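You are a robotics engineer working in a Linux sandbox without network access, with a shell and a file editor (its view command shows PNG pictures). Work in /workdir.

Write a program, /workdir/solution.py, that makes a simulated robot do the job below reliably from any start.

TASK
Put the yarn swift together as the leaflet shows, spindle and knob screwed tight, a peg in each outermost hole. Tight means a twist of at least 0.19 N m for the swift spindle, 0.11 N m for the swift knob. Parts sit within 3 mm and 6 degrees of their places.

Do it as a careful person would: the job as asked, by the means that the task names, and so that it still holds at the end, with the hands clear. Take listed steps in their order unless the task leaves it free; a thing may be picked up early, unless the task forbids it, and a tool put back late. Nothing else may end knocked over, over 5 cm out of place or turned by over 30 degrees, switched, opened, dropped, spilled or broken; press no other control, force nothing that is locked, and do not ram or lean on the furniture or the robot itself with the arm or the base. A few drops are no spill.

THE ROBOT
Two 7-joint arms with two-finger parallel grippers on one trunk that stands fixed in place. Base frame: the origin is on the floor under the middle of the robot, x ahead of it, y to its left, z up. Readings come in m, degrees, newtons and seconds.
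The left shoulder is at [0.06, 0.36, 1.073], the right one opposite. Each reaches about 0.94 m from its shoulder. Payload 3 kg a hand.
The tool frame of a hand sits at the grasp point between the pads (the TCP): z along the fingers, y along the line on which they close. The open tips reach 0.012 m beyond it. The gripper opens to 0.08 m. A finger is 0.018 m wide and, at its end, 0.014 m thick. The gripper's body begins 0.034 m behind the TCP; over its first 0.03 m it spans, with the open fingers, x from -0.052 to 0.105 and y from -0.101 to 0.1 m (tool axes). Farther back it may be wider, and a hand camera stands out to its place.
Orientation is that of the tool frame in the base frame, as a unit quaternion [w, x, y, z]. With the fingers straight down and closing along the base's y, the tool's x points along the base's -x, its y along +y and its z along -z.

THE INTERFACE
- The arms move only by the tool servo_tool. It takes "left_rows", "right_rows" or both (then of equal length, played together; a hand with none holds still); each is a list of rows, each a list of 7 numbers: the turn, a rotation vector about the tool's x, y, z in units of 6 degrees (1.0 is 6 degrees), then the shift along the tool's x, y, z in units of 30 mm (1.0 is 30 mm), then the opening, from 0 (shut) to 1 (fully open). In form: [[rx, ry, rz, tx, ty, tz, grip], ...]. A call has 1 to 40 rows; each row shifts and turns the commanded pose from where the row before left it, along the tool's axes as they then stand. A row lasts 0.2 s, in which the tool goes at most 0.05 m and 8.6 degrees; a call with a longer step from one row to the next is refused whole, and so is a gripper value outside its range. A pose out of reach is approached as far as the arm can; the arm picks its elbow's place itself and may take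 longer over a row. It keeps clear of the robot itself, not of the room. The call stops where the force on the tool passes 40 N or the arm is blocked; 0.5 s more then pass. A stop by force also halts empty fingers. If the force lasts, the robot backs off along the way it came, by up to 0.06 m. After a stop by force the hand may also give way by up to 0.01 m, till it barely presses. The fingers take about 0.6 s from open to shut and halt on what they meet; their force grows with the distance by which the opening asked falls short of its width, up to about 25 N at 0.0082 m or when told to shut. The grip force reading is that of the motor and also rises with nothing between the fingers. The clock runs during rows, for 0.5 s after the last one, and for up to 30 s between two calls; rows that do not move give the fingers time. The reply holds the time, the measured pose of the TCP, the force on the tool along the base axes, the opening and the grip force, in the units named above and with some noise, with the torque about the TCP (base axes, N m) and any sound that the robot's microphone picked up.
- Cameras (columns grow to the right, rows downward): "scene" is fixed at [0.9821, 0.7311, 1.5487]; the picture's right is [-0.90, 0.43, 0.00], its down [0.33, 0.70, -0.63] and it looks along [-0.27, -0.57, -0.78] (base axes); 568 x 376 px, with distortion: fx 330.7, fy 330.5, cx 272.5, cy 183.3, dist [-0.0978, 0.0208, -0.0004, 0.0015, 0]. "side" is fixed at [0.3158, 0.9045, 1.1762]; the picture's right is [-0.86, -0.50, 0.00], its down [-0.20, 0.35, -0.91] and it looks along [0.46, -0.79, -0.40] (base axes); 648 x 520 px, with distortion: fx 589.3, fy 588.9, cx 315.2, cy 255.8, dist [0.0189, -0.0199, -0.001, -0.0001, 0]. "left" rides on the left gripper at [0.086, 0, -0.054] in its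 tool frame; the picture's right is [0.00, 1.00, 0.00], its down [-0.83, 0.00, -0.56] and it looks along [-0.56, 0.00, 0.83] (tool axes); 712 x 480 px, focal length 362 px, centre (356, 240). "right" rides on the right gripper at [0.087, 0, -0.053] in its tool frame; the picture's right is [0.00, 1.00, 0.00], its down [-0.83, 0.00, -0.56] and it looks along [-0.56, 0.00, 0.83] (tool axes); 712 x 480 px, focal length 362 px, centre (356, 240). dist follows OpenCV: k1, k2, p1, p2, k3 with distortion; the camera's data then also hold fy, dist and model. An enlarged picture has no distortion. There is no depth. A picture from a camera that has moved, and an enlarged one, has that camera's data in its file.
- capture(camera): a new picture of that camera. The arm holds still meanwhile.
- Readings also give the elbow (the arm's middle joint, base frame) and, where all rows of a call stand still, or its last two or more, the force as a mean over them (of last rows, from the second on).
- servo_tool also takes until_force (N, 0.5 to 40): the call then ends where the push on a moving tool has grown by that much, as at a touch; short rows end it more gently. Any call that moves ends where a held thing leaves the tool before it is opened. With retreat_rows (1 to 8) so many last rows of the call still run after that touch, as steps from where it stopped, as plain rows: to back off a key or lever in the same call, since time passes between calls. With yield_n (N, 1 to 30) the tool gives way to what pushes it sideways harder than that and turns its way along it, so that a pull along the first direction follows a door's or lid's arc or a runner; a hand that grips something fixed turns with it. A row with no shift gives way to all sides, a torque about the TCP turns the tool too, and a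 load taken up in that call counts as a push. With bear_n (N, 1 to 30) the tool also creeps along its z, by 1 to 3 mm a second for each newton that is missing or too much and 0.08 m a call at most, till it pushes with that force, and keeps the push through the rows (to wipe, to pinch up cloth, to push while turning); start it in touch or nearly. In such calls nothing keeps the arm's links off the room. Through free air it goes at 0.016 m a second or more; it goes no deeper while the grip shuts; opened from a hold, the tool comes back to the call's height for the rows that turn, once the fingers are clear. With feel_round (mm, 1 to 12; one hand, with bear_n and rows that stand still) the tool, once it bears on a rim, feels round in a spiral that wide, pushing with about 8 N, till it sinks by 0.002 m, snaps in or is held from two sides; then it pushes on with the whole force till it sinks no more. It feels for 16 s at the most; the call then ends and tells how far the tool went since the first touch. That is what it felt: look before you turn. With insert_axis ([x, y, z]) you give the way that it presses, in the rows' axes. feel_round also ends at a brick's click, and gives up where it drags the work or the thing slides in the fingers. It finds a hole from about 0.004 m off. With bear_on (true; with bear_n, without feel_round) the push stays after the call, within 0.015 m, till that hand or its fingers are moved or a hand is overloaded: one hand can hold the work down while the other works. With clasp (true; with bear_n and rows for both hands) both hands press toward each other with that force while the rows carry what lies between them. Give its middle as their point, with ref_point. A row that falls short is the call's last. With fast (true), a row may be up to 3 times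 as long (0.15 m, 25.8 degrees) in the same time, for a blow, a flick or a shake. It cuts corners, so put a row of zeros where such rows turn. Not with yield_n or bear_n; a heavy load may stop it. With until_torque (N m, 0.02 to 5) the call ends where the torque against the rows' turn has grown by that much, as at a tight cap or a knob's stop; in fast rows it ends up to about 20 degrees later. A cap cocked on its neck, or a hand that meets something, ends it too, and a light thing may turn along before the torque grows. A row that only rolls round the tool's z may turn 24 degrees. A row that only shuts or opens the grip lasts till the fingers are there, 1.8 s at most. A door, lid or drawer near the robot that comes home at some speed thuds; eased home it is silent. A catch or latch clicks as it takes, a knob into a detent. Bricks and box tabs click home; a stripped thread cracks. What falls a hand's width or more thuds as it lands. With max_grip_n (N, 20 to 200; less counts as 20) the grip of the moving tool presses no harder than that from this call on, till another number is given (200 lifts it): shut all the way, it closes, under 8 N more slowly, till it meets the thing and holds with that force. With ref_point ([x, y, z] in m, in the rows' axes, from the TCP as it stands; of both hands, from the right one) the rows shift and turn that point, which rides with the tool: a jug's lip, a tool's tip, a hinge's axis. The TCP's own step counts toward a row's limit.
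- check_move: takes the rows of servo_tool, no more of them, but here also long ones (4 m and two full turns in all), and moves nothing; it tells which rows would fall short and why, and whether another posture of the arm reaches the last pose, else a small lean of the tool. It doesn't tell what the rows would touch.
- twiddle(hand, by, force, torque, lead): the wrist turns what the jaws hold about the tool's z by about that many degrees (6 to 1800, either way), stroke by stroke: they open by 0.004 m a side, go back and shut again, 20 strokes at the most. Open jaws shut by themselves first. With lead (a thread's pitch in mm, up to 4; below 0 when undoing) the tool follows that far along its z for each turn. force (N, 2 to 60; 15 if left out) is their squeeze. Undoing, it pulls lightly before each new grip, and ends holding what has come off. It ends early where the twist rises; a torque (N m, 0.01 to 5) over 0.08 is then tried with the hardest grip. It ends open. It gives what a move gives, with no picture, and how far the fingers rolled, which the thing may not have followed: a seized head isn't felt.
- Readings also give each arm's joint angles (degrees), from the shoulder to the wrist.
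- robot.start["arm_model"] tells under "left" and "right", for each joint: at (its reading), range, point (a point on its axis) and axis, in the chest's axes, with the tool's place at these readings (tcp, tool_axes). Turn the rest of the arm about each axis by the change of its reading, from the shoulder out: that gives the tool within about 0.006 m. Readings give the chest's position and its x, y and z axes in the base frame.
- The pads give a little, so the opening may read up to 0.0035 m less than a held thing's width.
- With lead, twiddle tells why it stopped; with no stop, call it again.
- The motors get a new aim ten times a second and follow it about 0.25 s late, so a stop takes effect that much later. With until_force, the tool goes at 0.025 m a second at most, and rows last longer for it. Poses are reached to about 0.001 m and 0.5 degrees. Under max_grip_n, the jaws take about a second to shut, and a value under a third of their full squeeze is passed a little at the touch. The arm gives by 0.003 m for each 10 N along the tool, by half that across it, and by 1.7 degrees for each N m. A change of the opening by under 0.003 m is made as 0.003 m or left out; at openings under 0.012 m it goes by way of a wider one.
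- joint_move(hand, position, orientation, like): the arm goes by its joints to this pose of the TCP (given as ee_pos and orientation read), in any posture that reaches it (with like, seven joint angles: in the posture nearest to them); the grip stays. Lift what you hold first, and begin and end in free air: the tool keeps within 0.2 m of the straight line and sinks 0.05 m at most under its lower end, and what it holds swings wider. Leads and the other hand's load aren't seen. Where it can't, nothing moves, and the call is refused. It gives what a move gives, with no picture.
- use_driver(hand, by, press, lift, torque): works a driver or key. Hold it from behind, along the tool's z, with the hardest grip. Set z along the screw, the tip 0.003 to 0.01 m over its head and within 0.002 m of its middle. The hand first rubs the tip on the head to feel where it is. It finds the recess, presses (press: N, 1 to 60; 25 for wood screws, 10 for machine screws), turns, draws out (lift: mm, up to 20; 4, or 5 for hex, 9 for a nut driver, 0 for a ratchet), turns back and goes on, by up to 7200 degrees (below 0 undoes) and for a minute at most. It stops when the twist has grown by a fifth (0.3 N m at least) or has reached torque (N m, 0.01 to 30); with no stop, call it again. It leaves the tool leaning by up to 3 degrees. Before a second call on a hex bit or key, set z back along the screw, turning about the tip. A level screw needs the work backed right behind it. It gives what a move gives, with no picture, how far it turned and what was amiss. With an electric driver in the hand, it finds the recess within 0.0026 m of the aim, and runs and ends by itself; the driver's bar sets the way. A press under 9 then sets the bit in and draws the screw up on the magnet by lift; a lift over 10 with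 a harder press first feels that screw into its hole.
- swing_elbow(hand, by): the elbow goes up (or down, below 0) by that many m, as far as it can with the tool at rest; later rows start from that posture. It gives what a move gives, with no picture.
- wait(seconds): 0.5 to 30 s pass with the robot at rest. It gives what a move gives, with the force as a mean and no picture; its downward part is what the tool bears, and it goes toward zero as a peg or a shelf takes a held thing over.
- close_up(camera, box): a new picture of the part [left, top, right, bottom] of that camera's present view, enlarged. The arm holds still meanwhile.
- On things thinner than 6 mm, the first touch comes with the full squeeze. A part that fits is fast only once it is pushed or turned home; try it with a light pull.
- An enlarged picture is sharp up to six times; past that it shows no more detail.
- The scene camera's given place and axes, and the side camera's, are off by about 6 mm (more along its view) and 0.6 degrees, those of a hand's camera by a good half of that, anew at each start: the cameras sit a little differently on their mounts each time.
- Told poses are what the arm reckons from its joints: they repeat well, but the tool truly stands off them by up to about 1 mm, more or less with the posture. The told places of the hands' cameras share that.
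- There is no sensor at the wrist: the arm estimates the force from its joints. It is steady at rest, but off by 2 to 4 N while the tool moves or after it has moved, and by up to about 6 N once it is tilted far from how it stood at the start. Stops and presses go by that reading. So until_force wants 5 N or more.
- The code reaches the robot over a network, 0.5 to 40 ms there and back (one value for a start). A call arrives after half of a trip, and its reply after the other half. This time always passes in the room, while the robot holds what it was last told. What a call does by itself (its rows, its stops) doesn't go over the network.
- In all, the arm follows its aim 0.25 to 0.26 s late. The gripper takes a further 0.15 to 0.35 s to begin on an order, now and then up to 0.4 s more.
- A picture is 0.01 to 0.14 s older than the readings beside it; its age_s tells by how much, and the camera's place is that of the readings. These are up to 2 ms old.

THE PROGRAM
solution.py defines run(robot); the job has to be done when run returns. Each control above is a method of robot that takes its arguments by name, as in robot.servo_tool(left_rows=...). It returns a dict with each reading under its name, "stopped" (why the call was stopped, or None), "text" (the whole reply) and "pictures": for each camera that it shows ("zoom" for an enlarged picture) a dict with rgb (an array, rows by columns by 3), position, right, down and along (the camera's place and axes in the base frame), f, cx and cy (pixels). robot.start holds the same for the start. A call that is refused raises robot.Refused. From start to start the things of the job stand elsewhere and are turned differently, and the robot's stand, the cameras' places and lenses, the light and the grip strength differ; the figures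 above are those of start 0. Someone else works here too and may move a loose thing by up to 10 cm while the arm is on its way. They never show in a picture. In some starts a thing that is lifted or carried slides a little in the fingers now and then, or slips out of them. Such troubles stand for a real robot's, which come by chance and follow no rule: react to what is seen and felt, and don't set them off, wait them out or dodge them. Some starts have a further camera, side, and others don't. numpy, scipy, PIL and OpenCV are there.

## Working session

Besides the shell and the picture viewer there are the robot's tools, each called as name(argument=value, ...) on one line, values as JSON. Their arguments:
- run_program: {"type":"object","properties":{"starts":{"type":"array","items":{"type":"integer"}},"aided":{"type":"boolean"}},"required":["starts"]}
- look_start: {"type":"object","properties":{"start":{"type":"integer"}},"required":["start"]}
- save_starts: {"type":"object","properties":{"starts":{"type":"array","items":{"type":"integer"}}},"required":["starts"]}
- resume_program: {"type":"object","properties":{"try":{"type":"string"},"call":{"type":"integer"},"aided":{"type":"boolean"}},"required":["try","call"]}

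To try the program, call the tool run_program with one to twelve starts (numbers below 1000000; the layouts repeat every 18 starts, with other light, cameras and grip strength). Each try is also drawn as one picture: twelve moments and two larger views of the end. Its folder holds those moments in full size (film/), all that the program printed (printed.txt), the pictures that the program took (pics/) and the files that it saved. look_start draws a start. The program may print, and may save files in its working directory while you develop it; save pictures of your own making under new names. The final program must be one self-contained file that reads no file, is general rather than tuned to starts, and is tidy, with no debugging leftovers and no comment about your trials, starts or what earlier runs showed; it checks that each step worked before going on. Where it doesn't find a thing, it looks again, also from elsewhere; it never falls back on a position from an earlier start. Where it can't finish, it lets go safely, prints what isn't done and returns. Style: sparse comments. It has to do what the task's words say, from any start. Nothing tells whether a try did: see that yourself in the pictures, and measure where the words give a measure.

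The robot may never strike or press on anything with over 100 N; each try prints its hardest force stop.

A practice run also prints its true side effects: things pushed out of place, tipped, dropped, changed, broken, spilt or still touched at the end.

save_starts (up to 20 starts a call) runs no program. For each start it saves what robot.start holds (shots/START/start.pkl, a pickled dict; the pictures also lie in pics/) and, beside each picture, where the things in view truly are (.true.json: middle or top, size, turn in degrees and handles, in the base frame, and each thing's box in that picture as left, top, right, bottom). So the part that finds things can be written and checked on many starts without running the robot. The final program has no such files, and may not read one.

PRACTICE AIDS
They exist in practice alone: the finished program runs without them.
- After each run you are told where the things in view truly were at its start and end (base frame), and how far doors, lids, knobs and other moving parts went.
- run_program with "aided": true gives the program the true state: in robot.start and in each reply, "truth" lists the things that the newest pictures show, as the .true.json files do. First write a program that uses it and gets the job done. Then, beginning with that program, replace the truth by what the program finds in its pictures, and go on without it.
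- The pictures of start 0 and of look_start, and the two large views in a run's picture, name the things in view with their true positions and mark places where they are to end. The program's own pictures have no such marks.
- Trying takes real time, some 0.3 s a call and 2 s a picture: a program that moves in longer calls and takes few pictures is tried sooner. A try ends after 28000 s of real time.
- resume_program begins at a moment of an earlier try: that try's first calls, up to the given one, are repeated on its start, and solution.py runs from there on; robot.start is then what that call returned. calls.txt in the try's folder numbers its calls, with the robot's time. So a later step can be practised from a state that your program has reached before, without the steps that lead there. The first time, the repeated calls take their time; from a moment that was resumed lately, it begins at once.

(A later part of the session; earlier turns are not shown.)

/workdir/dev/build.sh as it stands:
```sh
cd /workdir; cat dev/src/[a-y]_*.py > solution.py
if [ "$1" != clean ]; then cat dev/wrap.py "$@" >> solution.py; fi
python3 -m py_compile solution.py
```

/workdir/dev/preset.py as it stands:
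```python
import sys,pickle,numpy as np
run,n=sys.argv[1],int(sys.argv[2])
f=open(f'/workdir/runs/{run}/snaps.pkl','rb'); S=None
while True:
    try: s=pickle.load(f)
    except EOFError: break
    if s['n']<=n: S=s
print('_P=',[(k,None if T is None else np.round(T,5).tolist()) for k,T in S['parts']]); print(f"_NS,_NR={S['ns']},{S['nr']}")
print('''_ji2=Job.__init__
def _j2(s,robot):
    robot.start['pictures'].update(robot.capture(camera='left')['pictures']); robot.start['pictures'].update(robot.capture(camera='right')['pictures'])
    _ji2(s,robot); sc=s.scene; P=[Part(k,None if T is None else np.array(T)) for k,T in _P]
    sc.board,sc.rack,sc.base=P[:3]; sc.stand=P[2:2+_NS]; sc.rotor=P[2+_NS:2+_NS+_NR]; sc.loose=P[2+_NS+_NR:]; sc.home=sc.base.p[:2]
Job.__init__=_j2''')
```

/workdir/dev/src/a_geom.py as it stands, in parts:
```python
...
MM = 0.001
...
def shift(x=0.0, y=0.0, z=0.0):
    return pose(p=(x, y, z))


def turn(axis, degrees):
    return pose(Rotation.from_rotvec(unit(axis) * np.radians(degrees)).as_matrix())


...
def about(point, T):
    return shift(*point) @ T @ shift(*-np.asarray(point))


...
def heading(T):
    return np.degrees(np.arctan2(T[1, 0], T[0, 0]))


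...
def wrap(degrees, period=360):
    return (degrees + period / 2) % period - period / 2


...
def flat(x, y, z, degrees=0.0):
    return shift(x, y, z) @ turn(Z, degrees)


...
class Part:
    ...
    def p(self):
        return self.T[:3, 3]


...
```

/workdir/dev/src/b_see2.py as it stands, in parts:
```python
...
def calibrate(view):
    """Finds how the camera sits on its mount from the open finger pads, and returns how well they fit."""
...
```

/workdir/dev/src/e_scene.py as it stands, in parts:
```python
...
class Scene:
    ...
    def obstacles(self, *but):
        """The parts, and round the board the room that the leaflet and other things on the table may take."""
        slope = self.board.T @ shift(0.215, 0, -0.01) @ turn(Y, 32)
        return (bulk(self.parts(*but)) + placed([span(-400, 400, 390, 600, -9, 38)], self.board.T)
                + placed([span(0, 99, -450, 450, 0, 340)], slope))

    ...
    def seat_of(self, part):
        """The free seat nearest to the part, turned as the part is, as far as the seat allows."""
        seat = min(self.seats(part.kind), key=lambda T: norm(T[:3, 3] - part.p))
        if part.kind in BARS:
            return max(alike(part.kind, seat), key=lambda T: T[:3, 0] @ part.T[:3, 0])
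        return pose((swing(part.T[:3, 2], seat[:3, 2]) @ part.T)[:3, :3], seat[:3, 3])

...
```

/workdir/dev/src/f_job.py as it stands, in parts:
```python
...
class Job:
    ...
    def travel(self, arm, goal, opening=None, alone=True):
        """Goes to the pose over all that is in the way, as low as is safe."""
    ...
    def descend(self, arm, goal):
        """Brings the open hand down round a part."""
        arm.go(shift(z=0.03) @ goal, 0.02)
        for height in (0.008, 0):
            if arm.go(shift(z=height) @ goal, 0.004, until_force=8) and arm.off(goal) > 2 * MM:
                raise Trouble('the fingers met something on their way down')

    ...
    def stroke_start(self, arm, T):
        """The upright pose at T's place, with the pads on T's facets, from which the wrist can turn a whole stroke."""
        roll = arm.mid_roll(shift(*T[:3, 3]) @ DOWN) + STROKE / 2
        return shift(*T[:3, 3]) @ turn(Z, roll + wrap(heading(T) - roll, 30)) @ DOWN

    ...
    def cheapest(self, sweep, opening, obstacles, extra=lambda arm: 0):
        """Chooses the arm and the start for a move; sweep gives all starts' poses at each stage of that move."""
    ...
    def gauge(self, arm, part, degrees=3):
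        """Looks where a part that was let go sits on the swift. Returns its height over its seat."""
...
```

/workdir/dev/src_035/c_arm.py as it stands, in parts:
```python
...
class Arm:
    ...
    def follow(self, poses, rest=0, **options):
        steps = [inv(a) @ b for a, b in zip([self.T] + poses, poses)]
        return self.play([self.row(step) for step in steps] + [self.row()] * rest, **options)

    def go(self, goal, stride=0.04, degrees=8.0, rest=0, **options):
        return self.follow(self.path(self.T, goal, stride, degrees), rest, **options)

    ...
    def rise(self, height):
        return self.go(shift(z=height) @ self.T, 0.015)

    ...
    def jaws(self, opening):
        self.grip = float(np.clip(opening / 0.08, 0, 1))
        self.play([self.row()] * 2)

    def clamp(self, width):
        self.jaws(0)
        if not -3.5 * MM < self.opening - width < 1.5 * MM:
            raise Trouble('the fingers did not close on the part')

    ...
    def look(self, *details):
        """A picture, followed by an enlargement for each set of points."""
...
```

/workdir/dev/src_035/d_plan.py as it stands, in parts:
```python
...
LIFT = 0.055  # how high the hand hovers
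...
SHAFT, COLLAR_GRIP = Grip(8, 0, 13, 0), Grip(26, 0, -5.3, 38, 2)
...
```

```bash
cd /workdir; cat dev/src/c_arm.py; W=230 sh dev/tr.sh runs/034_start48 215 250 1 2>/dev/null | head -80; cat dev/tr.sh
```

```text
# ---------------------------------------------------------------- the arms

class Arm:
    def __init__(self, robot, side):
        self.robot, self.side = robot, side
        self.load = self.held = self.grasp = self.taken = None
        self.lens, self.white = np.eye(4), np.ones(3)
        self.shunned = []  # tool poses with which the present step has failed
        start, model = robot.start, robot.start['arm_model'][side]
        chest = pose(np.array(start['chest axes']).T, start['chest position'])
        self.at, self.limits = np.radians(model['at']), np.radians(model['range'])
        self.pivots, self.axes = carry(chest, np.array(model['point'])), unit(np.array(model['axis']) @ chest[:3, :3].T)
        self.tcp = chest @ pose(np.array(model['tool_axes']).T, model['tcp'])
        self.sign = 1 if side == 'left' else -1
        self.rest = flat(0.63, self.sign * 0.56, TOP + 0.3) @ DOWN
        self.read(start)
        self.mount = inv(self.T) @ camera_pose(start['pictures'][side])
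        self.grip = min(1.0, self.opening / 0.08)

    def read(self, reply):
        w, x, y, z = reply[self.side + '_orientation']
        self.T = pose(Rotation.from_quat([x, y, z, w]).as_matrix(), reply[self.side + '_ee_pos'])
        self.opening, self.torque = reply[self.side + '_grip_width'], reply[self.side + '_moment'][2]
        self.joints = np.radians(reply[self.side + '_joint angles'])
        if self.load:
            part, self.load.T = self.load, self.T @ self.held
            if self.opening < self.grasp.width - 4.5 * MM:
                part.T, self.load = part.lay, None
                raise Trouble(f'the {part.kind} slipped out of the fingers')
        return reply

    def mid_roll(self, T):
        """The roll about the vertical in the middle of the wrist's travel, at this place (degrees)."""
        out = T[:3, 3] - 0.2 * T[:3, 2] - self.pivots[0]
        return np.degrees(self.sign * self.limits[6].mean() + np.arctan2(out[1], out[0]))

    def angles(self, T, bias=0.0):
        """Roll about the vertical, within the wrist's travel, and the lean of the fingers (degrees)."""
        tilt, middle = swing(-Z, T[:3, 2]), self.mid_roll(T) + bias
        roll = middle + wrap(heading(inv(tilt) @ T @ DOWN) - middle)
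        return np.r_[roll, Rotation.from_matrix(tilt[:3, :3]).as_rotvec(degrees=True)[:2]]

    def strain(self, poses):
        """How hard each tool pose is on the arm: 0 when easy, infinite when out of reach."""
        poses = np.asarray(poses).reshape(-1, 4, 4)
        n, strain = len(poses), np.full(len(poses), np.inf)
        out = poses[:, :3, 3] - 0.21 * poses[:, :3, 2] - self.pivots[0]
        near = norm(out, axis=1) < 0.81
        if not near.any():
            return strain
        poses, out, n = poses[near], out[near], near.sum()
        azimuth = np.arctan2(out[:, 1], out[:, 0])
        x = poses[:, :3, 0] - (poses[:, 2, 0] / (poses[:, 2, 2] - 1.001))[:, None] * (poses[:, :3, 2] - Z)
        middle = self.limits[6].mean()
        easy = np.tile(np.radians([0.0, 30, 0, 100, 0, 50, 0]), (n, 1))
        easy[:, 0] = -self.sign * azimuth
        easy[:, 6] = middle + wrap(self.sign * (np.arctan2(-x[:, 1], -x[:, 0]) - azimuth) - middle, 2 * np.pi)
        lo, hi = self.limits[:, 0] + np.radians([5, 5, 5, 24, 5, 7, 5]), self.limits[:, 1] - np.radians(5)
        q = np.clip(easy, lo, hi)
        skews = np.cross(np.eye(3), self.axes[:, None])
        for i in range(22):
            R, t, J = np.tile(np.eye(3), (n, 1, 1)), np.zeros((n, 3)), np.zeros((n, 6, 7))
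            for j, (K, pivot, axis) in enumerate(zip(skews, self.pivots, self.axes)):
                J[:, :3, j], J[:, 3:, j] = R @ pivot + t, R @ axis
                a = (q[:, j] - self.at[j])[:, None, None]
                R = R @ (np.eye(3) + np.sin(a) * K + (1 - np.cos(a)) * (K @ K))
                t = J[:, :3, j] - R @ pivot
            p = R @ self.tcp[:3, 3] + t
            J[:, :3] = np.cross(J[:, 3:], p[:, :, None] - J[:, :3], axis=1)
            J[:, 3:] *= 0.25
            miss = Rotation.from_matrix(poses[:, :3, :3] @ (R @ self.tcp[:3, :3]).transpose(0, 2, 1)).as_rotvec()
            miss = np.hstack([poses[:, :3, 3] - p, 0.25 * miss])
            pull = 0.2 * (easy - q) * [1, 1, 1, 0, 1, 1, 0] * (i < 14)
            free = miss[..., None] - J @ pull[..., None]
            step = (J.transpose(0, 2, 1) @ np.linalg.solve(J @ J.transpose(0, 2, 1) + 3e-4 * np.eye(6), free))[..., 0]
            q = np.clip(q + np.clip(step + pull, -0.4, 0.4), lo, hi)
        slack = np.degrees(np.minimum(q - lo, hi - q))
        cost = 3 * sum(np.maximum(0, 1 - slack / wanted) ** 2 for wanted in ([20, 20, 20, 30, 20, 20, 15], 4)).sum(1)
        cost += 3 * np.maximum(0, 1 - np.degrees(q[:, 5]) / 20) ** 2  # a straight wrist can't turn every way
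        strain[near] = np.where(norm(miss, axis=1) < MM, cost, np.inf)
        return strain

    def path(self, a, b, stride=0.04, degrees=8.0):
        """Poses from a to b on a straight line, rolling the way that the wrist can."""
        wound = self.sign * np.degrees(self.joints[6] - self.limits[6].mean())
        first, last = self.angles(a, wound / 2), self.angles(b)
        if Rotation.from_matrix((inv(a) @ b)[:3, :3]).magnitude() < 0.4:
            last[0] = first[0] + wrap(last[0] - first[0])
        change = last - first
        n = int(np.ceil(max(1, norm(b[:3, 3] - a[:3, 3]) / stride, (abs(change[0]) + norm(change[1:])) / degrees)))
        poses = []
        for t in np.arange(1, n + 1) / n:
            roll, *tilt = first + t * change
            place = a[:3, 3] + t * (b[:3, 3] - a[:3, 3])
            poses.append(twist(np.r_[place, np.radians(tilt), 0]) @ turn(Z, roll) @ DOWN)
        return poses

    def row(self, step=np.eye(4)):
        rotation = Rotation.from_matrix(step[:3, :3]).as_rotvec(degrees=True)
        return [float(v) for v in (*rotation / 6, *step[:3, 3] / 0.03, self.grip)]

    def play(self, rows, **options):
        """Plays the rows and returns why they stopped, if they did."""
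        for i in range(0, len(rows), 40):
            stopped = self.read(self.robot.servo_tool(**{self.side + '_rows': rows[i:i + 40]}, **options))['stopped']
            if stopped:
                return stopped
        return None

    def follow(self, poses, rest=0, **options):
        steps = [inv(a) @ b for a, b in zip([self.T] + poses, poses)]
        return self.play([self.row(step) for step in steps] + [self.row()] * rest, **options)

    def go(self, goal, stride=0.04, degrees=8.0, rest=0, **options):
        return self.follow(self.path(self.T, goal, stride, degrees), rest, **options)

    def off(self, goal):
        """Distance to a pose, with a degree counted as a millimetre."""
        return max(norm(goal[:3, 3] - self.T[:3, 3]),
                   np.degrees(Rotation.from_matrix((inv(goal) @ self.T)[:3, :3]).magnitude()) * MM)

    def settle(self, goal, within=0.6 * MM):
        for _ in range(3):
            if self.off(goal) < within or self.go(goal, 0.02, rest=1):
                break

    def lift_elbow(self):
        if abs(np.sin(self.joints[1]) * np.sin(self.joints[2])) > 0.35:
            self.read(self.robot.swing_elbow(hand=self.side, by=0.2))

    def unwind(self):
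        """Goes to the place of rest by the joints, into the plain posture."""
        self.read(self.robot.joint_move(hand=self.side, position=self.rest[:3, 3].tolist(), orientation=[0, 0, 1, 0],
                                        like=[-20, 12, 0, 110, 0, 60, -20]))

    def rise(self, height):
        return self.go(shift(z=height) @ self.T, 0.015)

    def roll(self, degrees):
        n = int(abs(degrees) / 20) + 1
        self.play([self.row(turn(Z, -degrees / n))] * n)

    def jaws(self, opening):
        self.grip = float(np.clip(opening / 0.08, 0, 1))
        self.play([self.row()] * 2)

    def clamp(self, width):
        self.jaws(0)
        if not -3.5 * MM < self.opening - width < 1.5 * MM:
            raise Trouble('the fingers did not close on the part')

    def release(self, opening):
        self.load = None
        self.jaws(opening)

    def look(self, *details):
        """A picture, followed by an enlargement for each set of points."""
        self.play([self.row()])
        views = [View(self.robot.capture(camera=self.side)['pictures'][self.side], self)]
        for points in details:
            pixels, size = views[0].project(points)[0], views[0].size
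            lo, hi = np.clip(pixels.min(0) - 20, 0, size), np.clip(pixels.max(0) + 20, 0, size)
            half = size * np.clip(((hi - lo) / size).max(), 0.25, 0.6) / 2
            middle = np.clip((lo + hi) / 2, half, size - half)
            box = [int(v) for v in (*middle - half, *middle + half)]
            views.append(View(self.robot.close_up(camera=self.side, box=box)['pictures']['zoom'], self))
        return views
# usage: tr.sh RUN [from-call] [to-call] [v]
awk -v a=${2:-0} -v b=${3:-99999} -v v=${4:-0} '/^   [0-9]+ /{n=$1} n>=a && n<=b { if ($0 ~ /^   [0-9]+ /) { if (v || $0 ~ /stopped|went|crack|thud|click/) print } else print }' /workdir/runs/$1/trace.txt | grep -v "^== find\|^== calibrate\|^== hindrance" | sed -E 's/ +/ /g; s/\[ /[/g; s/^== (refit_load|misfit) base\[[^]]*\] h[^ ]* l[^ ]* (err\[[^]]*\] )?spin[^ ]*/== \1/; s/ cpu[0-9.]*//; s/servo_t //; s/stopped in row ([0-9]+) \((left|right) hand\): the force on the tool changed by as much as was asked.*/FORCE@\1/' | cut -c1-${W:-170}
```

```bash
cd /workdir; W=230 sh dev/tr.sh 034_start48 195 262 1 | head -100; cat dev/exp7.py | head -30; sed -n 1,140p dev/src/d_plan.py
```

```text
 195 L2 p[753.1,170.9,785.1] F[0.5,0.5,-0.5] M[0.06,0.05,-0.01] w19.8/0.0 q[-1,54,20,82,-22,48,-158] t391.1 | 
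 196 L1 p[752.8,171.8,784.1] F[0.4,0.5,0.0] M[0.05,0.02,0.01] w19.8/0.1 q[-1,54,20,82,-22,48,-158] t391.9 | 
 197 L13 p[752.6,172.3,784.1] F[0.3,-0.9,-0.5] M[0.25,-0.03,0.06] w19.8/0.0 q[32,54,-22,82,24,48,58] t395.0 | 
 198 L1 p[752.6,172.2,784.0] F[0.2,-0.5,-1.2] M[0.21,-0.06,0.05] w19.8/0.1 q[32,54,-22,82,24,48,57] t395.8 | 
 199 capture camera=left pic#37
 200 close_u camera=left box=[178,248,522,480] pic#38
== refit base[752.7 171.8 739.7] h89.9 l0.3 err[-1.3 0.8 -0.3] spin0.0 5 10 -> 0.9303
== gauge left spindle[752.9 171.5 772.3] h-153.8 l0.2 err[-1.1 0.5 -0.7] 10 -> -0.0002698
 201 L2 p[753.0,171.2,786.1] F[-0.3,0.8,-1.6] M[0.06,-0.12,0.05] w19.8/0.0 q[32,55,-22,82,24,48,59] t397.7 | 
 202 L2 p[752.9,171.3,784.9] F[-0.4,0.3,-0.8] M[0.11,-0.1,-0.01] w19.8/0.0 q[32,55,-22,82,24,48,58] t398.6 | 
 203 L2 p[752.5,171.8,784.9] F[-1.8,1.6,-1.5] M[0.03,-0.19,0.0] w7.8/23.2 q[32,54,-22,82,24,48,59] t400.0 | 
 204 L3 p[752.7,171.8,784.9] F[-2.6,1.9,2.0] M[0.04,-0.13,0.01] w7.8/22.8 q[32,55,-22,82,24,48,59] t401.1 | 
 205 L34 p[752.7,171.1,783.9] F[0.5,-0.4,0.9] M[0.14,-0.06,-0.06] w7.8/23.0 q[-3,55,23,83,-26,47,-170] t409.3 until_torque=0.25 | 
== twist_on left 255 7.5 0.002 -> (255.3 -0.07)
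 206 L2 p[752.2,172.2,783.0] F[0.6,-0.3,0.0] M[0.11,-0.06,-0.08] w19.8/0.1 q[-3,55,23,83,-26,47,-169] t410.6 | 
 207 L1 p[753.6,171.1,784.7] F[-0.6,1.2,-0.6] M[-0.07,-0.16,-0.09] w19.8/0.1 q[-3,55,23,82,-26,49,-170] t411.4 | 
 208 L14 p[753.4,171.0,784.6] F[-0.1,0.8,-0.4] M[-0.01,-0.11,-0.07] w19.8/0.0 q[35,56,-25,81,27,49,72] t414.9 | 
 209 L1 p[753.5,170.8,784.9] F[-0.2,0.6,-0.2] M[0.0,-0.15,-0.07] w19.8/0.2 q[35,56,-25,82,27,49,72] t415.6 | 
 210 capture camera=left pic#39
 211 close_u camera=left box=[180,246,526,480] pic#40
== refit base[752.1 172.4 739.8] h89.3 l0.4 err[-0.9 0.4 -0.2] spin0.0 5 10 -> 0.9108
== gauge left spindle[752. 172.1 772.6] h-25.9 l0.1 err[-1. 0.1 -0.4] 10 -> -0.0001493
 212 L2 p[752.2,173.1,785.8] F[-1.0,-1.1,-0.4] M[0.31,-0.15,-0.06] w19.8/0.0 q[34,55,-24,82,26,48,65] t417.5 | 
 213 L2 p[751.8,171.4,784.8] F[-1.4,0.5,-0.4] M[0.12,-0.2,0.01] w19.8/0.1 q[34,55,-24,82,26,48,66] t418.4 | 
 214 L2 p[752.4,172.6,785.7] F[-0.2,1.3,-1.1] M[0.04,-0.04,-0.02] w19.8/0.1 q[34,55,-24,82,26,49,66] t419.4 | 
 215 L2 p[752.5,172.7,785.8] F[-0.3,0.7,-0.3] M[0.06,-0.14,-0.02] w7.8/23.5 q[34,55,-24,82,26,49,66] t420.5 | 
 216 L3 p[752.6,172.7,785.8] F[-2.4,1.3,3.4] M[0.07,-0.12,-0.02] w7.8/22.7 q[34,55,-24,82,26,49,66] t421.6 | 
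 217 L7 p[752.7,172.3,785.7] F[-1.3,2.2,4.1] M[-0.06,-0.11,0.09] w7.8/23.2 q[31,54,-20,82,22,48,48] t423.6 | 
== twist_on left 20 3 0.0025 -> (20.01 0.11)
 218 L2 p[752.6,172.3,785.6] F[-0.8,1.7,-0.3] M[-0.06,-0.13,0.06] w19.8/0.1 q[31,54,-20,82,22,48,48] t425.2 | 
 219 L1 p[752.1,172.3,783.4] F[1.2,1.7,0.7] M[-0.06,0.1,0.09] w19.8/0.0 q[31,54,-20,82,22,48,48] t426.0 | 
 220 L2 p[752.3,171.6,782.8] F[0.1,1.7,0.0] M[-0.13,0.02,-0.04] w19.8/0.0 q[35,56,-25,82,28,48,75] t427.0 | 
 221 L1 p[751.9,172.2,784.1] F[0.2,1.2,-1.4] M[-0.06,0.05,-0.02] w19.8/0.0 q[34,55,-25,82,28,48,75] t427.7 | 
 222 capture camera=left pic#41
 223 close_u camera=left box=[179,249,521,480] pic#42
== refit base[751.4 172.7 739.6] h89.3 l0.3 err[-1.6 0.7 -0.4] spin0.0 5 10 -> 0.9061
== gauge left spindle[751.4 172.4 772.4] h-55.9 l0.1 err[-1.6 0.4 -0.6] 10 -> -0.0001311
 224 L4 p[752.1,172.0,838.3] F[0.2,1.4,-1.3] M[-0.06,-0.1,-0.09] w19.8/0.0 q[36,50,-26,84,25,52,76] t429.9 | 
>> tighten [224 t429.9] spindle[751.4 172.4 772.4] h-55.9 l0.1 err[-1.6 0.4 -0.6]
 225 L27 p[752.2,172.3,824.5] F[-0.6,3.1,-1.8] M[-0.22,0.04,0.13] w37.6/0.2 q[32,62,-14,60,-22,78,-54] t435.9 | 
 226 L1 p[751.9,172.4,824.0] F[-0.7,3.4,-1.6] M[-0.24,0.05,0.13] w37.6/0.0 q[32,62,-14,61,-22,78,-54] t436.7 | 
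 227 capture camera=left pic#43
 228 close_u camera=left box=[263,291,441,411] pic#44
== refit base[751.9 172. 740. ] h89.2 l0.4 err[-1.1 -0. -0. ] spin0.0 5 3 -> 0.7333
== gauge left spindle[752.1 171.8 773.1] h-55.7 l0.4 err[-0.9 -0.2 0.1] -> 0.0001748
 229 L2 p[752.4,171.2,799.0] F[-1.2,1.8,0.0] M[-0.12,-0.13,-0.07] w37.6/0.1 q[31,66,-13,58,-22,78,-54] t438.5 | 
 230 L6 p[752.1,170.4,777.4] F[0.2,1.4,0.1] M[-0.1,0.0,0.07] w37.6/0.1 q[31,68,-13,56,-21,77,-53] t440.2 until_force=8 | 
 231 L3 p[752.7,170.7,769.0] F[0.0,1.6,1.3] M[-0.31,-0.03,0.05] w37.6/0.0 q[31,70,-13,55,-22,77,-53] t441.4 until_force=8 | 
 232 L2 p[752.2,170.5,768.8] F[-0.8,1.4,1.2] M[-0.31,0.05,0.11] w25.3/23.3 q[31,70,-13,55,-22,77,-53] t442.7 | 
 233 L3 p[752.3,170.4,768.8] F[-5.2,3.8,11.6] M[-0.32,0.14,0.09] w25.3/23.1 q[31,70,-13,54,-22,77,-53] t443.9 | 
 234 L15 p[750.8,170.3,766.1] F[-1.6,0.9,2.6] M[0.2,-0.15,0.03] w25.3/23.3 q[35,54,-18,90,-44,34,-69] t447.4 | 
== twist_on left 45 3 0.005 -> (44.88 -0.06)
 235 L2 p[750.8,170.7,765.6] F[-0.1,-0.4,1.8] M[0.15,-0.09,0.03] w38.2/0.1 q[34,54,-17,90,-44,34,-69] t448.8 | 
 236 L4 p[750.5,170.7,818.5] F[-1.7,1.5,-2.5] M[0.06,-0.14,-0.15] w38.4/0.1 q[34,47,-16,93,-44,37,-72] t450.1 | 
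 237 L1 p[750.8,170.6,818.9] F[-2.1,1.4,-2.4] M[0.07,-0.18,-0.17] w38.4/0.0 q[34,47,-16,93,-44,37,-72] t450.9 | 
 238 capture camera=left pic#45
 239 close_u camera=left box=[263,289,443,410] pic#46
== refit base[751.6 171.5 739.7] h89.2 l0.3 err[-0.4 -0.5 -0.3] spin0.0 5 10 -> 0.7472
== gauge left spindle[751.9 171.2 772.5] h-69.3 l0.4 err[-0.1 -0.8 -0.5] 10 -> -0.0001411
 240 L40 p[751.3,171.1,855.5] F[0.5,0.4,-0.7] M[0.12,-0.03,-0.21] w38.4/0.1 q[12,40,0,98,58,35,69] t460.4 | 
 241 L3 p[751.1,171.6,824.2] F[0.4,1.6,-0.5] M[0.05,-0.09,-0.2] w38.4/0.1 q[10,44,2,96,62,34,71] t461.6 | 
 242 L1 p[751.0,171.5,823.9] F[0.9,1.7,-0.4] M[0.05,-0.05,-0.23] w38.4/0.1 q[10,44,2,96,62,34,71] t462.3 | 
 243 capture camera=left pic#47
 244 close_u camera=left box=[261,289,439,409] pic#48
== refit base[751.1 171.5 739.6] h89.1 l0.1 err[-0.9 -0.5 -0.4] spin0.0 5 3 -> 0.7618
== gauge left spindle[751.1 171.4 772.6] h-69.3 l0.1 err[-0.9 -0.6 -0.4] -> 0.0001411
 245 L2 p[750.5,172.8,799.1] F[0.1,-0.3,1.1] M[0.37,-0.16,-0.04] w38.4/0.1 q[10,47,3,95,63,34,69] t464.1 | 
 246 L6 p[750.4,172.2,776.4] F[1.0,0.5,3.0] M[0.36,-0.06,-0.12] w38.4/0.0 q[9,50,3,93,64,32,67] t465.8 until_force=8 | 
 247 L2 p[750.7,173.4,769.0] F[-0.7,1.3,1.1] M[0.24,-0.18,-0.07] w38.4/0.0 q[9,50,4,92,64,33,67] t466.8 until_force=8 | 
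 248 L2 p[750.9,173.6,769.1] F[0.0,1.9,0.7] M[0.19,-0.31,-0.09] w25.3/22.9 q[9,50,4,92,64,33,67] t468.1 | 
 249 L3 p[750.9,173.6,769.1] F[-5.1,2.1,10.6] M[0.21,-0.18,0.04] w25.3/23.1 q[9,51,4,92,64,33,67] t469.2 | 
 250 L15 p[752.4,173.4,766.0] F[-4.0,0.2,7.7] M[0.14,-0.12,0.02] w25.3/23.2 q[6,63,1,66,38,69,53] t472.8 | 
== twist_on left 45 3 0.005 -> (44.76 -0.02)
 251 L2 p[752.4,173.4,765.9] F[-0.4,-0.8,0.8] M[0.17,-0.13,-0.08] w38.4/0.1 q[6,64,1,66,38,69,53] t474.4 | 
 252 L4 p[752.6,173.4,818.2] F[0.6,1.5,-1.3] M[0.0,-0.08,-0.2] w38.4/0.1 q[6,57,1,69,38,71,55] t475.7 | 
 253 L1 p[752.6,173.2,818.1] F[0.6,1.6,-1.1] M[0.0,-0.09,-0.19] w38.4/0.1 q[6,57,1,69,38,72,55] t476.4 | 
 254 capture camera=left pic#49
 255 close_u camera=left box=[262,289,443,411] pic#50
== refit base[751.1 171.8 739.6] h89.0 l0.2 err[-0.9 -0.2 -0.4] spin0.0 5 10 -> 0.7477
== gauge left spindle[751.2 171.6 772.7] h-70.5 l0.2 err[-0.8 -0.4 -0.3] 10 -> 0.0002066
>> step [255 t476.4] 
== route ring[624.4 220.8 741.2] h0.0 l0.0 err[-1.6 0.8 2.2] -> left c4.5 grip[-0. 0. 7.] t0 roll-75 seat=True
>> fetch [255 t476.4] ring[624.4 220.8 741.2] h0.0 l0.0 err[-1.6 0.8 2.2] 
== route ring[624.4 220.8 741.2] h0.0 l0.0 err[-1.6 0.8 2.2] False -> left c4.5 grip[-0. 0. 7.] t0 roll-75 seat=True
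 256 L26 p[624.5,220.3,804.4] F[-1.0,2.1,1.1] M[-0.13,-0.16,-0.06] w48.3/0.1 q[6,31,7,120,-8,30,-56] t483.4 | 
 257 L1 p[624.0,220.3,803.9] F[-0.3,2.5,1.7] M[-0.19,-0.08,-0.05] w48.3/0.0 q[6,31,7,120,-8,30,-56] t484.1 | 
 258 capture camera=left pic#51
== locate ring[625.4 219.5 738.7] h0.0 l0.0 err[-0.6 -0.5 -0.3] 0.91
== route ring[625.4 219.5 738.7] h0.0 l0.0 err[-0.6 -0.5 -0.3] False -> left c3.3 grip[-0. 0. 7.] t0 roll-75 seat=True
 259 L2 p[626.1,219.5,775.9] F[0.0,0.8,1.6] M[0.05,-0.01,-0.01] w48.3/0.1 q[6,35,7,118,-8,28,-56] t485.5 | 
 260 L6 p[625.5,219.7,753.7] F[0.3,1.4,1.3] M[-0.03,0.1,0.04] w48.3/0.0 q[7,38,6,117,-9,25,-55] t487.3 until_force=8 | 
 261 L3 p[624.7,219.1,745.6] F[-0.4,0.6,-0.9] M[0.06,-0.05,0.01] w48.3/0.1 q[9,39,4,117,-8,24,-55] t488.4 until_force=8 | 
 262 L2 p[624.7,219.3,745.6] F[-0.5,0.4,-0.9] M[0.08,-0.06,0.0] w34.6/22.9 q[9,39,4,117,-8,24,-55] t490.5 | 
def _pegs(r):
    return [t['tilt'] for t in sorted((t for t in r['truth'] if t['name']=='yarn peg'), key=lambda t: np.arctan2(t['centre'][1]-0.17,t['centre'][0]-0.75))]
def _exp(robot):
    job=Job(robot); sc=job.scene; job.survey()
    arm=job.left; bar_=sc.rotor[0]
    for x in (60,):
        grips=[Grip(32,s*x,6,t) for s in (-1,1) for t in (0,-15,15)]
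        starts=np.array([T@g.T for b in sc.rotor[:2] for T in alike(b.kind,b.T) for g in grips])
        crowded=np.where(gaps(starts,fingers(0.044)+PALM,sc.obstacles(*sc.rotor[:2]))>4*MM,0,np.inf)
        arm,i=job.cheapest([about(sc.base.p,turn(Z,a))@starts for a in (0,20,45,70)],0.044,sc.obstacles(*sc.rotor),lambda arm:crowded); start=starts[i]; print(arm.side,start)
        job.travel(arm,shift(z=LIFT)@start,0.044); sc.track(arm.look()); job.descend(arm,start)
        robot.capture(camera='scene')
        def ease(total,peak,acc,creep=0):
            a=[0.0]; v=0
            while a[-1]<total-1e-6:
                v=min(peak,v+acc,np.sqrt(2*acc*(total-a[-1]))+acc/4)
                if a[-1]<creep: v=min(v,0.6)
                a.append(min(total,a[-1]+v))
            return np.array(a[1:])
        profiles=[('A',3,9,0,0.035),('ease3',3,0.3,0,0.035),('ease3creep',3,0.3,3,0.035),('ease2creep',2,0.25,3,0.035),('grip3',3,0.3,0,0),('gripA',3,9,0,0),('tight3',3,0.3,1.5,0.033)]
        for name,peak,acc,creep,op in profiles:
            arm.jaws(0.044); arm.jaws(op); o=[]; t0=_R.t
            for k in range(8):
                a=ease(70,peak,acc,creep); a=a if k%2==0 else 70-a
                arm.follow([about(sc.base.p,turn(Z,v))@start for v in a])
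                r1=_pegs(dict(truth=_R.truth)); arm.play([arm.row()]*3)
                o.append(''.join(map(str,r1))+'>'+''.join(map(str,_pegs(dict(truth=_R.truth)))))
            print(name,len(a),f'{arm.opening*1000:.1f}',' '.join(o),[t['centre'] for t in _R.truth if t['name']=='swift base'])
_run=_exp


# ---------------------------------------------------------------- choosing grips

LIFT = 0.055  # how high the hand hovers


def gaps(poses, boxes, obstacles, far=0.03):
    """For each pose, the least room between boxes that ride on it and the obstacles (up to far)."""
    (A, a), (B, b) = ([np.array(column) for column in zip(*group)] for group in (boxes, obstacles))
    room, back = np.full(len(poses), far), inv(B)
    for first in range(0, len(poses), 200):
        A_ = poses[first:first + 200, None] @ A
        t = np.tensordot(A_[..., 3], back[:, :3], (2, 2))
        n, i, j = np.nonzero(norm(np.maximum(np.abs(t) - b, 0), axis=-1) < far + norm(a, axis=1)[:, None])
        R = (back[j, :3, :3] @ A_[n, i, :3, :3]).transpose(0, 2, 1)
        crossed = unit(np.cross(np.eye(3)[:, None, None], R)).transpose(1, 0, 2, 3).reshape(-1, 9, 3)
        axes = np.concatenate([np.broadcast_to(np.eye(3), R.shape), R, crossed], 1)
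        clear = np.abs(axes @ t[n, i, j, :, None]) - np.abs(axes) @ b[j, :, None]
        clear -= np.abs(axes @ R.transpose(0, 2, 1)) @ a[i, :, None]
        np.minimum.at(room, first + n, clear.max((1, 2)))
    return room


def lowest(poses, boxes):
    corners = np.vstack([carry(T, SIGNS * half) for T, half in boxes])
    return (poses[:, 2, :3] @ corners.T).min(1) + poses[:, 2, 3]


def apart(poses, T):
    """About how far each pose is turned from T, in radians."""
    return np.sqrt(np.abs(3 - (poses[:, :3, :3] * T[:3, :3]).sum((1, 2))))


class Grip:
    """The tool's pose in a part's axes: at x and z (mm), tilted about the closing line and drawn back."""

    def __init__(self, width, x, z, tilt, back=0, gape=12, roll=0):
        self.width, self.open, self.tilt = width * MM, (width + gape) * MM, tilt
        self.T = shift(x * MM, 0, z * MM) @ turn(Y, tilt) @ DOWN @ shift(z=-back * MM) @ turn(Z, roll)
        self.cost = (x / 55) ** 2 + back / 4 + (tilt / 40) ** 2 * (abs(tilt) < 80) + (12 - gape) / 2

    def blindness(self):
        """What it costs that the camera sees the middle of a bar at a low angle, or not at all."""
        (x, _, z), eye = inv(self.T)[:3, 3] - CAMERA, carry(self.T, CAMERA)
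        elevation = np.degrees(np.arctan2(eye[2] - 0.01, abs(eye[0])))
        shown = 8 < np.degrees(np.arctan2(-x, z + 0.015)) < 60 and elevation > 20
        return (max(0, 50 - elevation) / 12) ** 2 if shown else np.inf


def bar_grips(kind, width):
    grips = [Grip(width, s * x, 5.5, tilt, back, gape) for s in (-1, 1) for x in (36, 50, 70, 90, 110)
             for tilt in (-34, -25, -12, 0, 12, 25, 34) for back, gape in ((0, 12), (2, 12), (1, 6))]
    grips += [Grip(width, s * x, 5.5, 0, 11, 7) for s in (-1, 1) for x in (36, 50, 70)]  # by the top alone
    room = gaps(np.array([grip.T for grip in grips]), PALM, SHAPES[kind].bulk)
    return [grip for grip, r in zip(grips, room) if r > 3 * MM]


TILTS = (0, -12, 12, -25, 25, -45, 45)
LYING_PEG = ((14, 54, 10), (-8, 54, 11), (14, 72, 7.5), (14, 90, 7), (-15, 90, 7), (14, 105, 7.5), (14, 120, 10))
SHAFT, COLLAR_GRIP = Grip(8, 0, 13, 0), Grip(26, 0, -5.3, 38, 2)
GRIPS = {
    **{kind: bar_grips(kind, width) for kind, width in zip(BARS, (40, 40, 32, 32))},
    'ring': [Grip(36, 0, z, tilt, 1) for tilt in TILTS for z in (6, 2)],
    'knob': [Grip(29.7, 0, 3.5, tilt, back) for tilt in TILTS[:5] for back in (1, 4)]
    + [Grip(29.7, s * 3.5, 5.5 * np.sign(90 - tilt), s * tilt, 4.5)
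       for s in (-1, 1) for tilt in (35, 55, 90, 125, 145)],
    'peg': [Grip(14, 0, 20, tilt) for tilt in TILTS[:5]]
    + [Grip(14, 0, z, s * tilt, back, gape) for s in (-1, 1) for z, tilt, back in LYING_PEG for gape in (12, 7)],
    'spindle': [SHAFT] + [Grip(26, 0, -14.9, s * tilt, 2, gape) for s in (-1, 1) for tilt in (80, 102, 112, 125)
                          for gape in (12, 7)]
    + [Grip(8, 0, z, s * 102, back, 7) for s in (-1, 1) for z, back in ((4, 4.5), (12, 6), (20, 8))]
    + [Grip(13.3, 0, -14.9, 90, 17, 8, roll) for roll in (-90, 90)],
}


def alike(kind, T):
    """The poses that are the same to the part as this one."""
    if kind in BARS:
        return np.array([T, T @ turn(Z, 180)])
    if kind == 'peg hole':  # with the camera looking across the arm, an error in depth only turns the rotor
        return np.array([T @ turn(Z, s * a) for s in (-1, 1) for a in (70, 90, 110)])
    axis, frames = T[:3, 2], []
    for up in (axis, -axis)[:1 + (kind == 'ring')]:
        tilt, bearing = np.degrees([np.arccos(np.clip(up[2], -1, 1)), np.arctan2(up[1], up[0])])
        upright = flat(*T[:3, 3], bearing) @ turn(Y, tilt) if tilt > 7 else shift(*T[:3, 3])
        frames += [upright @ turn(Z, a) for a in range(0, 360, 15)]
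    return np.array(frames)


Move = namedtuple('Move', 'cost arm grip pick place seat')
```

```bash
cd /workdir; python3 - <<'E'
import pickle
f=open('runs/034_start48/replies.pkl','rb'); s=pickle.load(f); R=[]
while True:
    try: R.append(pickle.load(f))
    except EOFError: break
for i in (222,237,253):
    n,kw,r=R[i]
    print(i+1,n,[t for t in r.get('truth',[]) if 'spindle' in t['name'] or 'base' in t['name']])
n,kw,r=R[249]; print({k:v for k,v in r.items() if k not in('pictures','truth')})
E
ls runs/034_start48; grep -n "COLLAR\|'spindle'" dev/src/a_geom.py
```

```text
223 close_up [{'name': 'swift spindle', 'centre': [0.753, 0.172, 0.773], 'size': [0.026, 0.026, 0.077], 'yaw': 49.0, 'tilt': 0, 'foot_top_z': [0.734, 0.811]}, {'name': 'swift base', 'centre': [0.753, 0.172, 0.74], 'size': [0.26, 0.04, 0.022], 'yaw': -91.0, 'tilt': 0, 'foot_top_z': [0.729, 0.751]}]
238 capture [{'name': 'swift spindle', 'centre': [0.752, 0.172, 0.773], 'size': [0.026, 0.026, 0.077], 'yaw': 36.0, 'tilt': 0, 'foot_top_z': [0.734, 0.811]}, {'name': 'swift base', 'centre': [0.752, 0.172, 0.74], 'size': [0.26, 0.04, 0.022], 'yaw': -91.0, 'tilt': 0, 'foot_top_z': [0.729, 0.751]}]
254 capture [{'name': 'swift spindle', 'centre': [0.752, 0.172, 0.773], 'size': [0.026, 0.026, 0.077], 'yaw': 34.0, 'tilt': 0, 'foot_top_z': [0.734, 0.811]}, {'name': 'swift base', 'centre': [0.752, 0.172, 0.74], 'size': [0.26, 0.04, 0.022], 'yaw': -91.0, 'tilt': 0, 'foot_top_z': [0.729, 0.751]}]
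{'stopped': None, 'text': "t: 472.8\nleft_ee_pos: [0.7524, 0.1734, 0.766]\nleft_orientation: [-0.274, -0.515, 0.793, -0.174]\nleft_wrist_force: [-4.0, 0.2, 7.7]\nleft_moment: [0.14, -0.12, 0.02]\nleft_grip_width: 0.0253\nleft_finger_force: 23.2\nleft_joint angles: [6.4, 63.4, 0.8, 65.8, 38.0, 69.1, 53.0]\nleft_elbow: [0.377, 0.323, 1.141]\nright_ee_pos: [0.6287, -0.5606, 1.0287]\nright_orientation: [0.001, -0.002, 1.0, 0.002]\nright_wrist_force: [1.0, -0.8, -0.8]\nright_moment: [0.13, 0.13, -0.15]\nright_grip_width: 0.0503\nright_finger_force: 0.1\nright_joint angles: [-13.1, 11.7, -6.8, 109.8, 1.9, 58.5, -20.9]\nright_elbow: [0.199, -0.4019, 1.366]\nleft joints allow a turn about the tool's z of: [290.0, -70.0]\nchest position: [-0.0003, 0.0, 1.073]\nchest axes: [[1.0, 0.0, 0.0002], [0.0, 1.0, 0.0], [-0.0002, 0.0, 1.0]]", 't': 472.8, 'left_ee_pos': [0.7524, 0.1734, 0.766], 'left_orientation': [-0.274, -0.515, 0.793, -0.174], 'left_wrist_force': [-4.0, 0.2, 7.7], 'left_moment': [0.14, -0.12, 0.02], 'left_grip_width': 0.0253, 'left_finger_force': 23.2, 'left_joint angles': [6.4, 63.4, 0.8, 65.8, 38.0, 69.1, 53.0], 'left_elbow': [0.377, 0.323, 1.141], 'right_ee_pos': [0.6287, -0.5606, 1.0287], 'right_orientation': [0.001, -0.002, 1.0, 0.002], 'right_wrist_force': [1.0, -0.8, -0.8], 'right_moment': [0.13, 0.13, -0.15], 'right_grip_width': 0.0503, 'right_finger_force': 0.1, 'right_joint angles': [-13.1, 11.7, -6.8, 109.8, 1.9, 58.5, -20.9], 'right_elbow': [0.199, -0.4019, 1.366], "left joints allow a turn about the tool's z of": [290.0, -70.0], 'chest position': [-0.0003, 0.0, 1.073], 'chest axes': [[1.0, 0.0, 0.0002], [0.0, 1.0, 0.0], [-0.0002, 0.0, 1.0]]}
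calls.txt
film
film.png
pics
printed.txt
replies.pkl
snaps.pkl
solution.py
trace.txt
210:    'spindle': turned((2, -38.4), (3, -37.3), (3, -21.9), (13, -20.9), (13, -8.9), (3.95, -7.9), (3.95, 30.2),
230:    'spindle': ('brass', circle(0, -14.9, 9)[0][::4]), 'peg': ('teal', line((0, 0, -28), (0, 0, 42))[0][::4]),
234:COLLAR, PIN = -14.9 * MM * Z, -39 * MM * Z  # on the spindle and on a peg
```

```bash
cd /workdir; cat > dev/exp9.py <<'E'
def _yaw(robot):
    r=robot.capture(camera='left')
    return [t['yaw'] for t in r['truth'] if t['name'] in('swift spindle','swift base')]
_last={}
_rd=Arm.read
def _read(s,reply):
    _last[s.side]=reply; return _rd(s,reply)
Arm.read=_read
def _steps(arm,axis,start,angles):
    o=[]; prev=0
    for a in angles:
        arm.follow([about(axis,turn(Z,-v))@start for v in np.linspace(prev,a,int(abs(a-prev)/3)+2)[1:]]); prev=a
        r=_last[arm.side]; F=np.array(r[arm.side+'_wrist_force']); M=np.array(r[arm.side+'_moment'])
        o.append((M[2]+np.cross(arm.T[:3,3]-axis,F)[2],F[2],arm.opening*1000))
    return np.array(o)
def _f(v,d=2): return ' '.join(f'{x:.{d}f}' for x in v)
def _exp(robot):
    job=Job(robot); sc=job.scene; arm=job.left; calibrate(arm.look()[0]) if 0 else None
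    part=[p for p in sc.loose if p.kind=='spindle'][0]; print(part.p,_yaw(robot))
    T=job.stroke_start(arm,part.T@SHAFT.T)
    arm.go(shift(z=0.009)@T,0.01); arm.clamp(0.008); s=arm.T; o=[]
    for d in range(1,15):
        arm.go(shift(z=-d*MM)@s); o.append(_last['left']['left_wrist_force'][2])
        s=shift(z=(arm.T[2,3]-(s[2,3]-d*MM))*0)@s
    print('press shaft',_f(o,1),_last['left']['left_finger_force'])
    arm.jaws(0.02); 
    ang=np.arange(5,61,5)
    for rep in range(2):
        arm.go(T); b=_steps(arm,part.p,T,ang); arm.go(T); arm.clamp(0.008); c=_steps(arm,part.p,T,ang); arm.jaws(0.02)
        print('shaft base',_f(b[:,0])); print('shaft diff',_f(c[:,0]-b[:,0]),'mean',np.mean((c-b)[3:,0]).round(3),_yaw(robot))
    arm.rise(LIFT)
    ang=np.arange(3,46,3)
    for rep in range(4):
        sgn=1 if rep<3 else -1
        starts=np.array([sc.seat_of(part)@turn(Z,a)@COLLAR_GRIP.T for a in range(0,360,30)])
        sweep=[about(part.p,turn(Z,-sgn*a))@starts for a in (0,22,45)]
        arm,i=job.cheapest(sweep,COLLAR_GRIP.open,sc.obstacles(part)); seat=sc.seat_of(part)
        job.travel(arm,shift(z=LIFT)@starts[i],COLLAR_GRIP.open); job.gauge(arm,part); arm.shunned.append(starts[i])
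        T=flat(*sc.seat_of(part)[:3,3],wrap(heading(part.T)-heading(seat),30))@shift(*-seat[:3,3])@starts[i]
        job.descend(arm,T); y0=_yaw(robot)
        b=_steps(arm,part.p,T,sgn*ang); arm.go(T,0.01,3); b=(b+_steps(arm,part.p,T,sgn*ang))/2; arm.go(T,0.01,3)
        arm.clamp(0.026); arm.follow([shift(z=-5*MM*k)@arm.T for k in (0.5,1,1)])
        c=_steps(arm,part.p,shift(z=-5*MM)@T,sgn*ang); arm.jaws(0.038); arm.rise(LIFT)
        print(arm.side,'collar base',_f(b[:,0])); print('  diff',_f(c[:,0]-b[:,0]),'mean',np.mean((c-b)[5:,0]).round(3)); print('  Fz',_f(c[:,1]-b[:,1],1)); print('  w',_f(c[:,2],1),y0,_yaw(robot))
_run=_exp
E
python3 dev/preset.py 034_start48 224 > dev/pre.py; sh dev/build.sh dev/pre.py dev/exp9.py; grep -n "^[0-9]*: *\|^22[2-5]" runs/034_start48/calls.txt | sed -n 1,6p | cut -c1-150
```

```text
222:222 427.7 s capture
223:223 427.8 s close_up
224:224 429.9 s servo_tool
225:225 435.9 s servo_tool
```

resume_program(try="034_start48", call=224, aided=true)

```text
start 48: the program ran to its end; ended at 787 s after 319 calls; force stops 1, the hardest at 40 N; side effects: none; picture: runs/040_start48/film.png
truly, at the start (base frame, m): cross foot middle [0.828, -0.003, 0.74], turned 88.0 degrees; spacer ring middle [0.626, 0.22, 0.739], turned -93.0 degrees; lower arm middle [0.755, 0.418, 0.738], turned 0.0 degrees; upper arm middle [0.755, 0.493, 0.738], turned 0.0 degrees; yarn peg middle [0.695, -0.162, 0.774], turned -90.0 degrees; yarn peg middle [0.755, -0.162, 0.774], turned -90.0 degrees; yarn peg middle [0.815, -0.162, 0.774], turned -90.0 degrees; yarn peg middle [0.875, -0.162, 0.774], turned -90.0 degrees; swift spindle middle [0.591, -0.143, 0.74], turned 31.0 degrees; swift knob middle [0.587, -0.069, 0.74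], turned -89.0 degrees; swift base middle [0.755, 0.168, 0.74], turned -90.0 degrees; swift board middle [0.755, 0.168, 0.73], turned -90.0 degrees
truly, at the end (base frame, m): cross foot middle [0.747, 0.176, 0.74], turned -3.0 degrees; spacer ring middle [0.627, 0.224, 0.739], turned -93.0 degrees; lower arm middle [0.755, 0.418, 0.738], turned 0.0 degrees; upper arm middle [0.755, 0.493, 0.738], turned 0.0 degrees; yarn peg middle [0.695, -0.162, 0.774], turned -90.0 degrees; yarn peg middle [0.755, -0.162, 0.774], turned -90.0 degrees; yarn peg middle [0.815, -0.162, 0.774], turned -91.0 degrees; yarn peg middle [0.875, -0.162, 0.774], turned -90.0 degrees; swift spindle middle [0.747, 0.176, 0.773], turned 38.0 degrees; swift knob middle [0.587, -0.069, 0.74], turned -89.0 degrees; swift base middle [0.747, 0.176, 0.74], turned -93.0 degrees; swift board middle [0.755, 0.168, 0.73], turned -90.0 degrees; swift leaflet middle [1.078, 0.16, 0.853], turned -86.0 degrees
truly, parts that move: shipping carton back bottom flap turns from 90 (shut) to 0 (open) degrees: 0 at the start, 0 to 0 on the way, 0 at the end; shipping carton right bottom flap turns from 90 (shut) to 0 (open) degrees: -0 at the start, -0 to -0 on the way, -0 at the end
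[0.8 0.2 0.8] [49.0, -91.0]
press shaft 1.4 5.7 11.3 17.8 22.0 16.4 14.7 11.5 10.7 14.3 17.3 17.2 19.4 20.7 23.0
shaft base -0.07 -0.05 -0.09 -0.15 -0.06 -0.09 -0.08 0.03 0.01 0.05 -0.01 -0.02
shaft diff 0.04 0.04 0.12 0.21 0.14 0.11 0.07 -0.03 -0.05 -0.12 -0.06 -0.02 mean 0.028 [48.0, -91.0]
shaft base -0.03 -0.03 -0.02 -0.03 -0.05 -0.00 0.09 0.05 -0.01 -0.02 -0.00 0.00
shaft diff 0.10 0.05 0.00 0.05 0.12 0.03 -0.05 0.05 0.00 0.02 0.03 0.07 mean 0.036 [47.0, -91.0]
left collar base -0.04 -0.06 -0.07 -0.03 -0.03 -0.06 -0.12 -0.08 -0.13 -0.11 -0.07 -0.10 -0.08 -0.06 -0.04
  diff -0.06 0.05 -0.05 -0.08 0.04 0.17 0.36 0.13 0.25 0.35 0.23 0.19 0.11 0.11 0.16 mean 0.206
  Fz 14.0 19.2 20.1 19.5 20.5 22.8 21.9 24.0 26.9 27.4 28.2 31.1 30.4 31.4 30.2
  w 25.3 25.3 25.3 25.3 25.3 25.3 25.3 25.3 25.5 25.5 25.3 25.3 25.3 25.3 25.3 [47.0, -91.0] [36.0, -91.0]
left collar base -0.05 -0.05 -0.08 -0.11 -0.07 -0.08 -0.13 -0.20 -0.17 -0.10 -0.19 -0.19 -0.21 -0.24 -0.19
  diff 0.01 0.02 0.16 0.18 0.05 0.38 0.48 0.61 0.21 -0.00 0.08 0.05 0.46 0.38 0.35 mean 0.3
  Fz 14.5 22.6 21.5 23.5 21.0 23.5 24.7 25.4 26.1 26.2 26.2 26.3 25.6 24.2 25.6
  w 25.3 25.3 25.3 25.3 25.3 25.3 25.5 25.3 25.3 25.3 25.3 25.3 25.3 25.3 25.3 [36.0, -91.0] [33.0, -92.0]
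left collar base -0.08 -0.09 -0.11 -0.17 -0.11 -0.19 -0.17 -0.07 -0.15 -0.17 -0.20 -0.19 -0.18 -0.26 -0.22
  diff 0.16 0.28 0.36 0.21 0.19 0.35 0.44 0.45 0.30 0.23 0.28 0.27 0.78 -0.09 0.18 mean 0.318
  Fz 16.1 19.3 20.8 23.0 24.8 23.3 24.9 24.7 25.1 25.1 26.3 28.3 28.7 2.2 3.7
  w 25.3 25.5 25.3 25.3 25.5 25.3 25.5 25.5 25.3 25.3 25.5 25.5 25.5 25.3 25.3 [33.0, -92.0] [28.0, -94.0]
left collar base -0.13 -0.08 -0.08 -0.02 -0.09 -0.09 -0.10 -0.10 -0.05 -0.05 -0.06 -0.04 -0.18 -0.06 -0.11
  diff 0.11 0.01 0.05 -0.19 -0.12 -0.22 -0.10 -0.11 -0.09 -0.11 -0.22 -0.14 -0.12 -0.50 -0.51 mean -0.213
  Fz 15.3 14.8 17.0 13.1 17.2 18.0 14.6 14.6 12.7 13.0 14.9 14.2 11.4 18.3 17.6
  w 25.3 25.3 25.3 25.3 25.3 25.3 25.3 25.3 25.3 25.3 25.3 25.3 25.3 25.3 25.3 [28.0, -94.0] [38.0, -93.0]
calls 319 pics 21 sim 787.1 real 752 cpu 5
```

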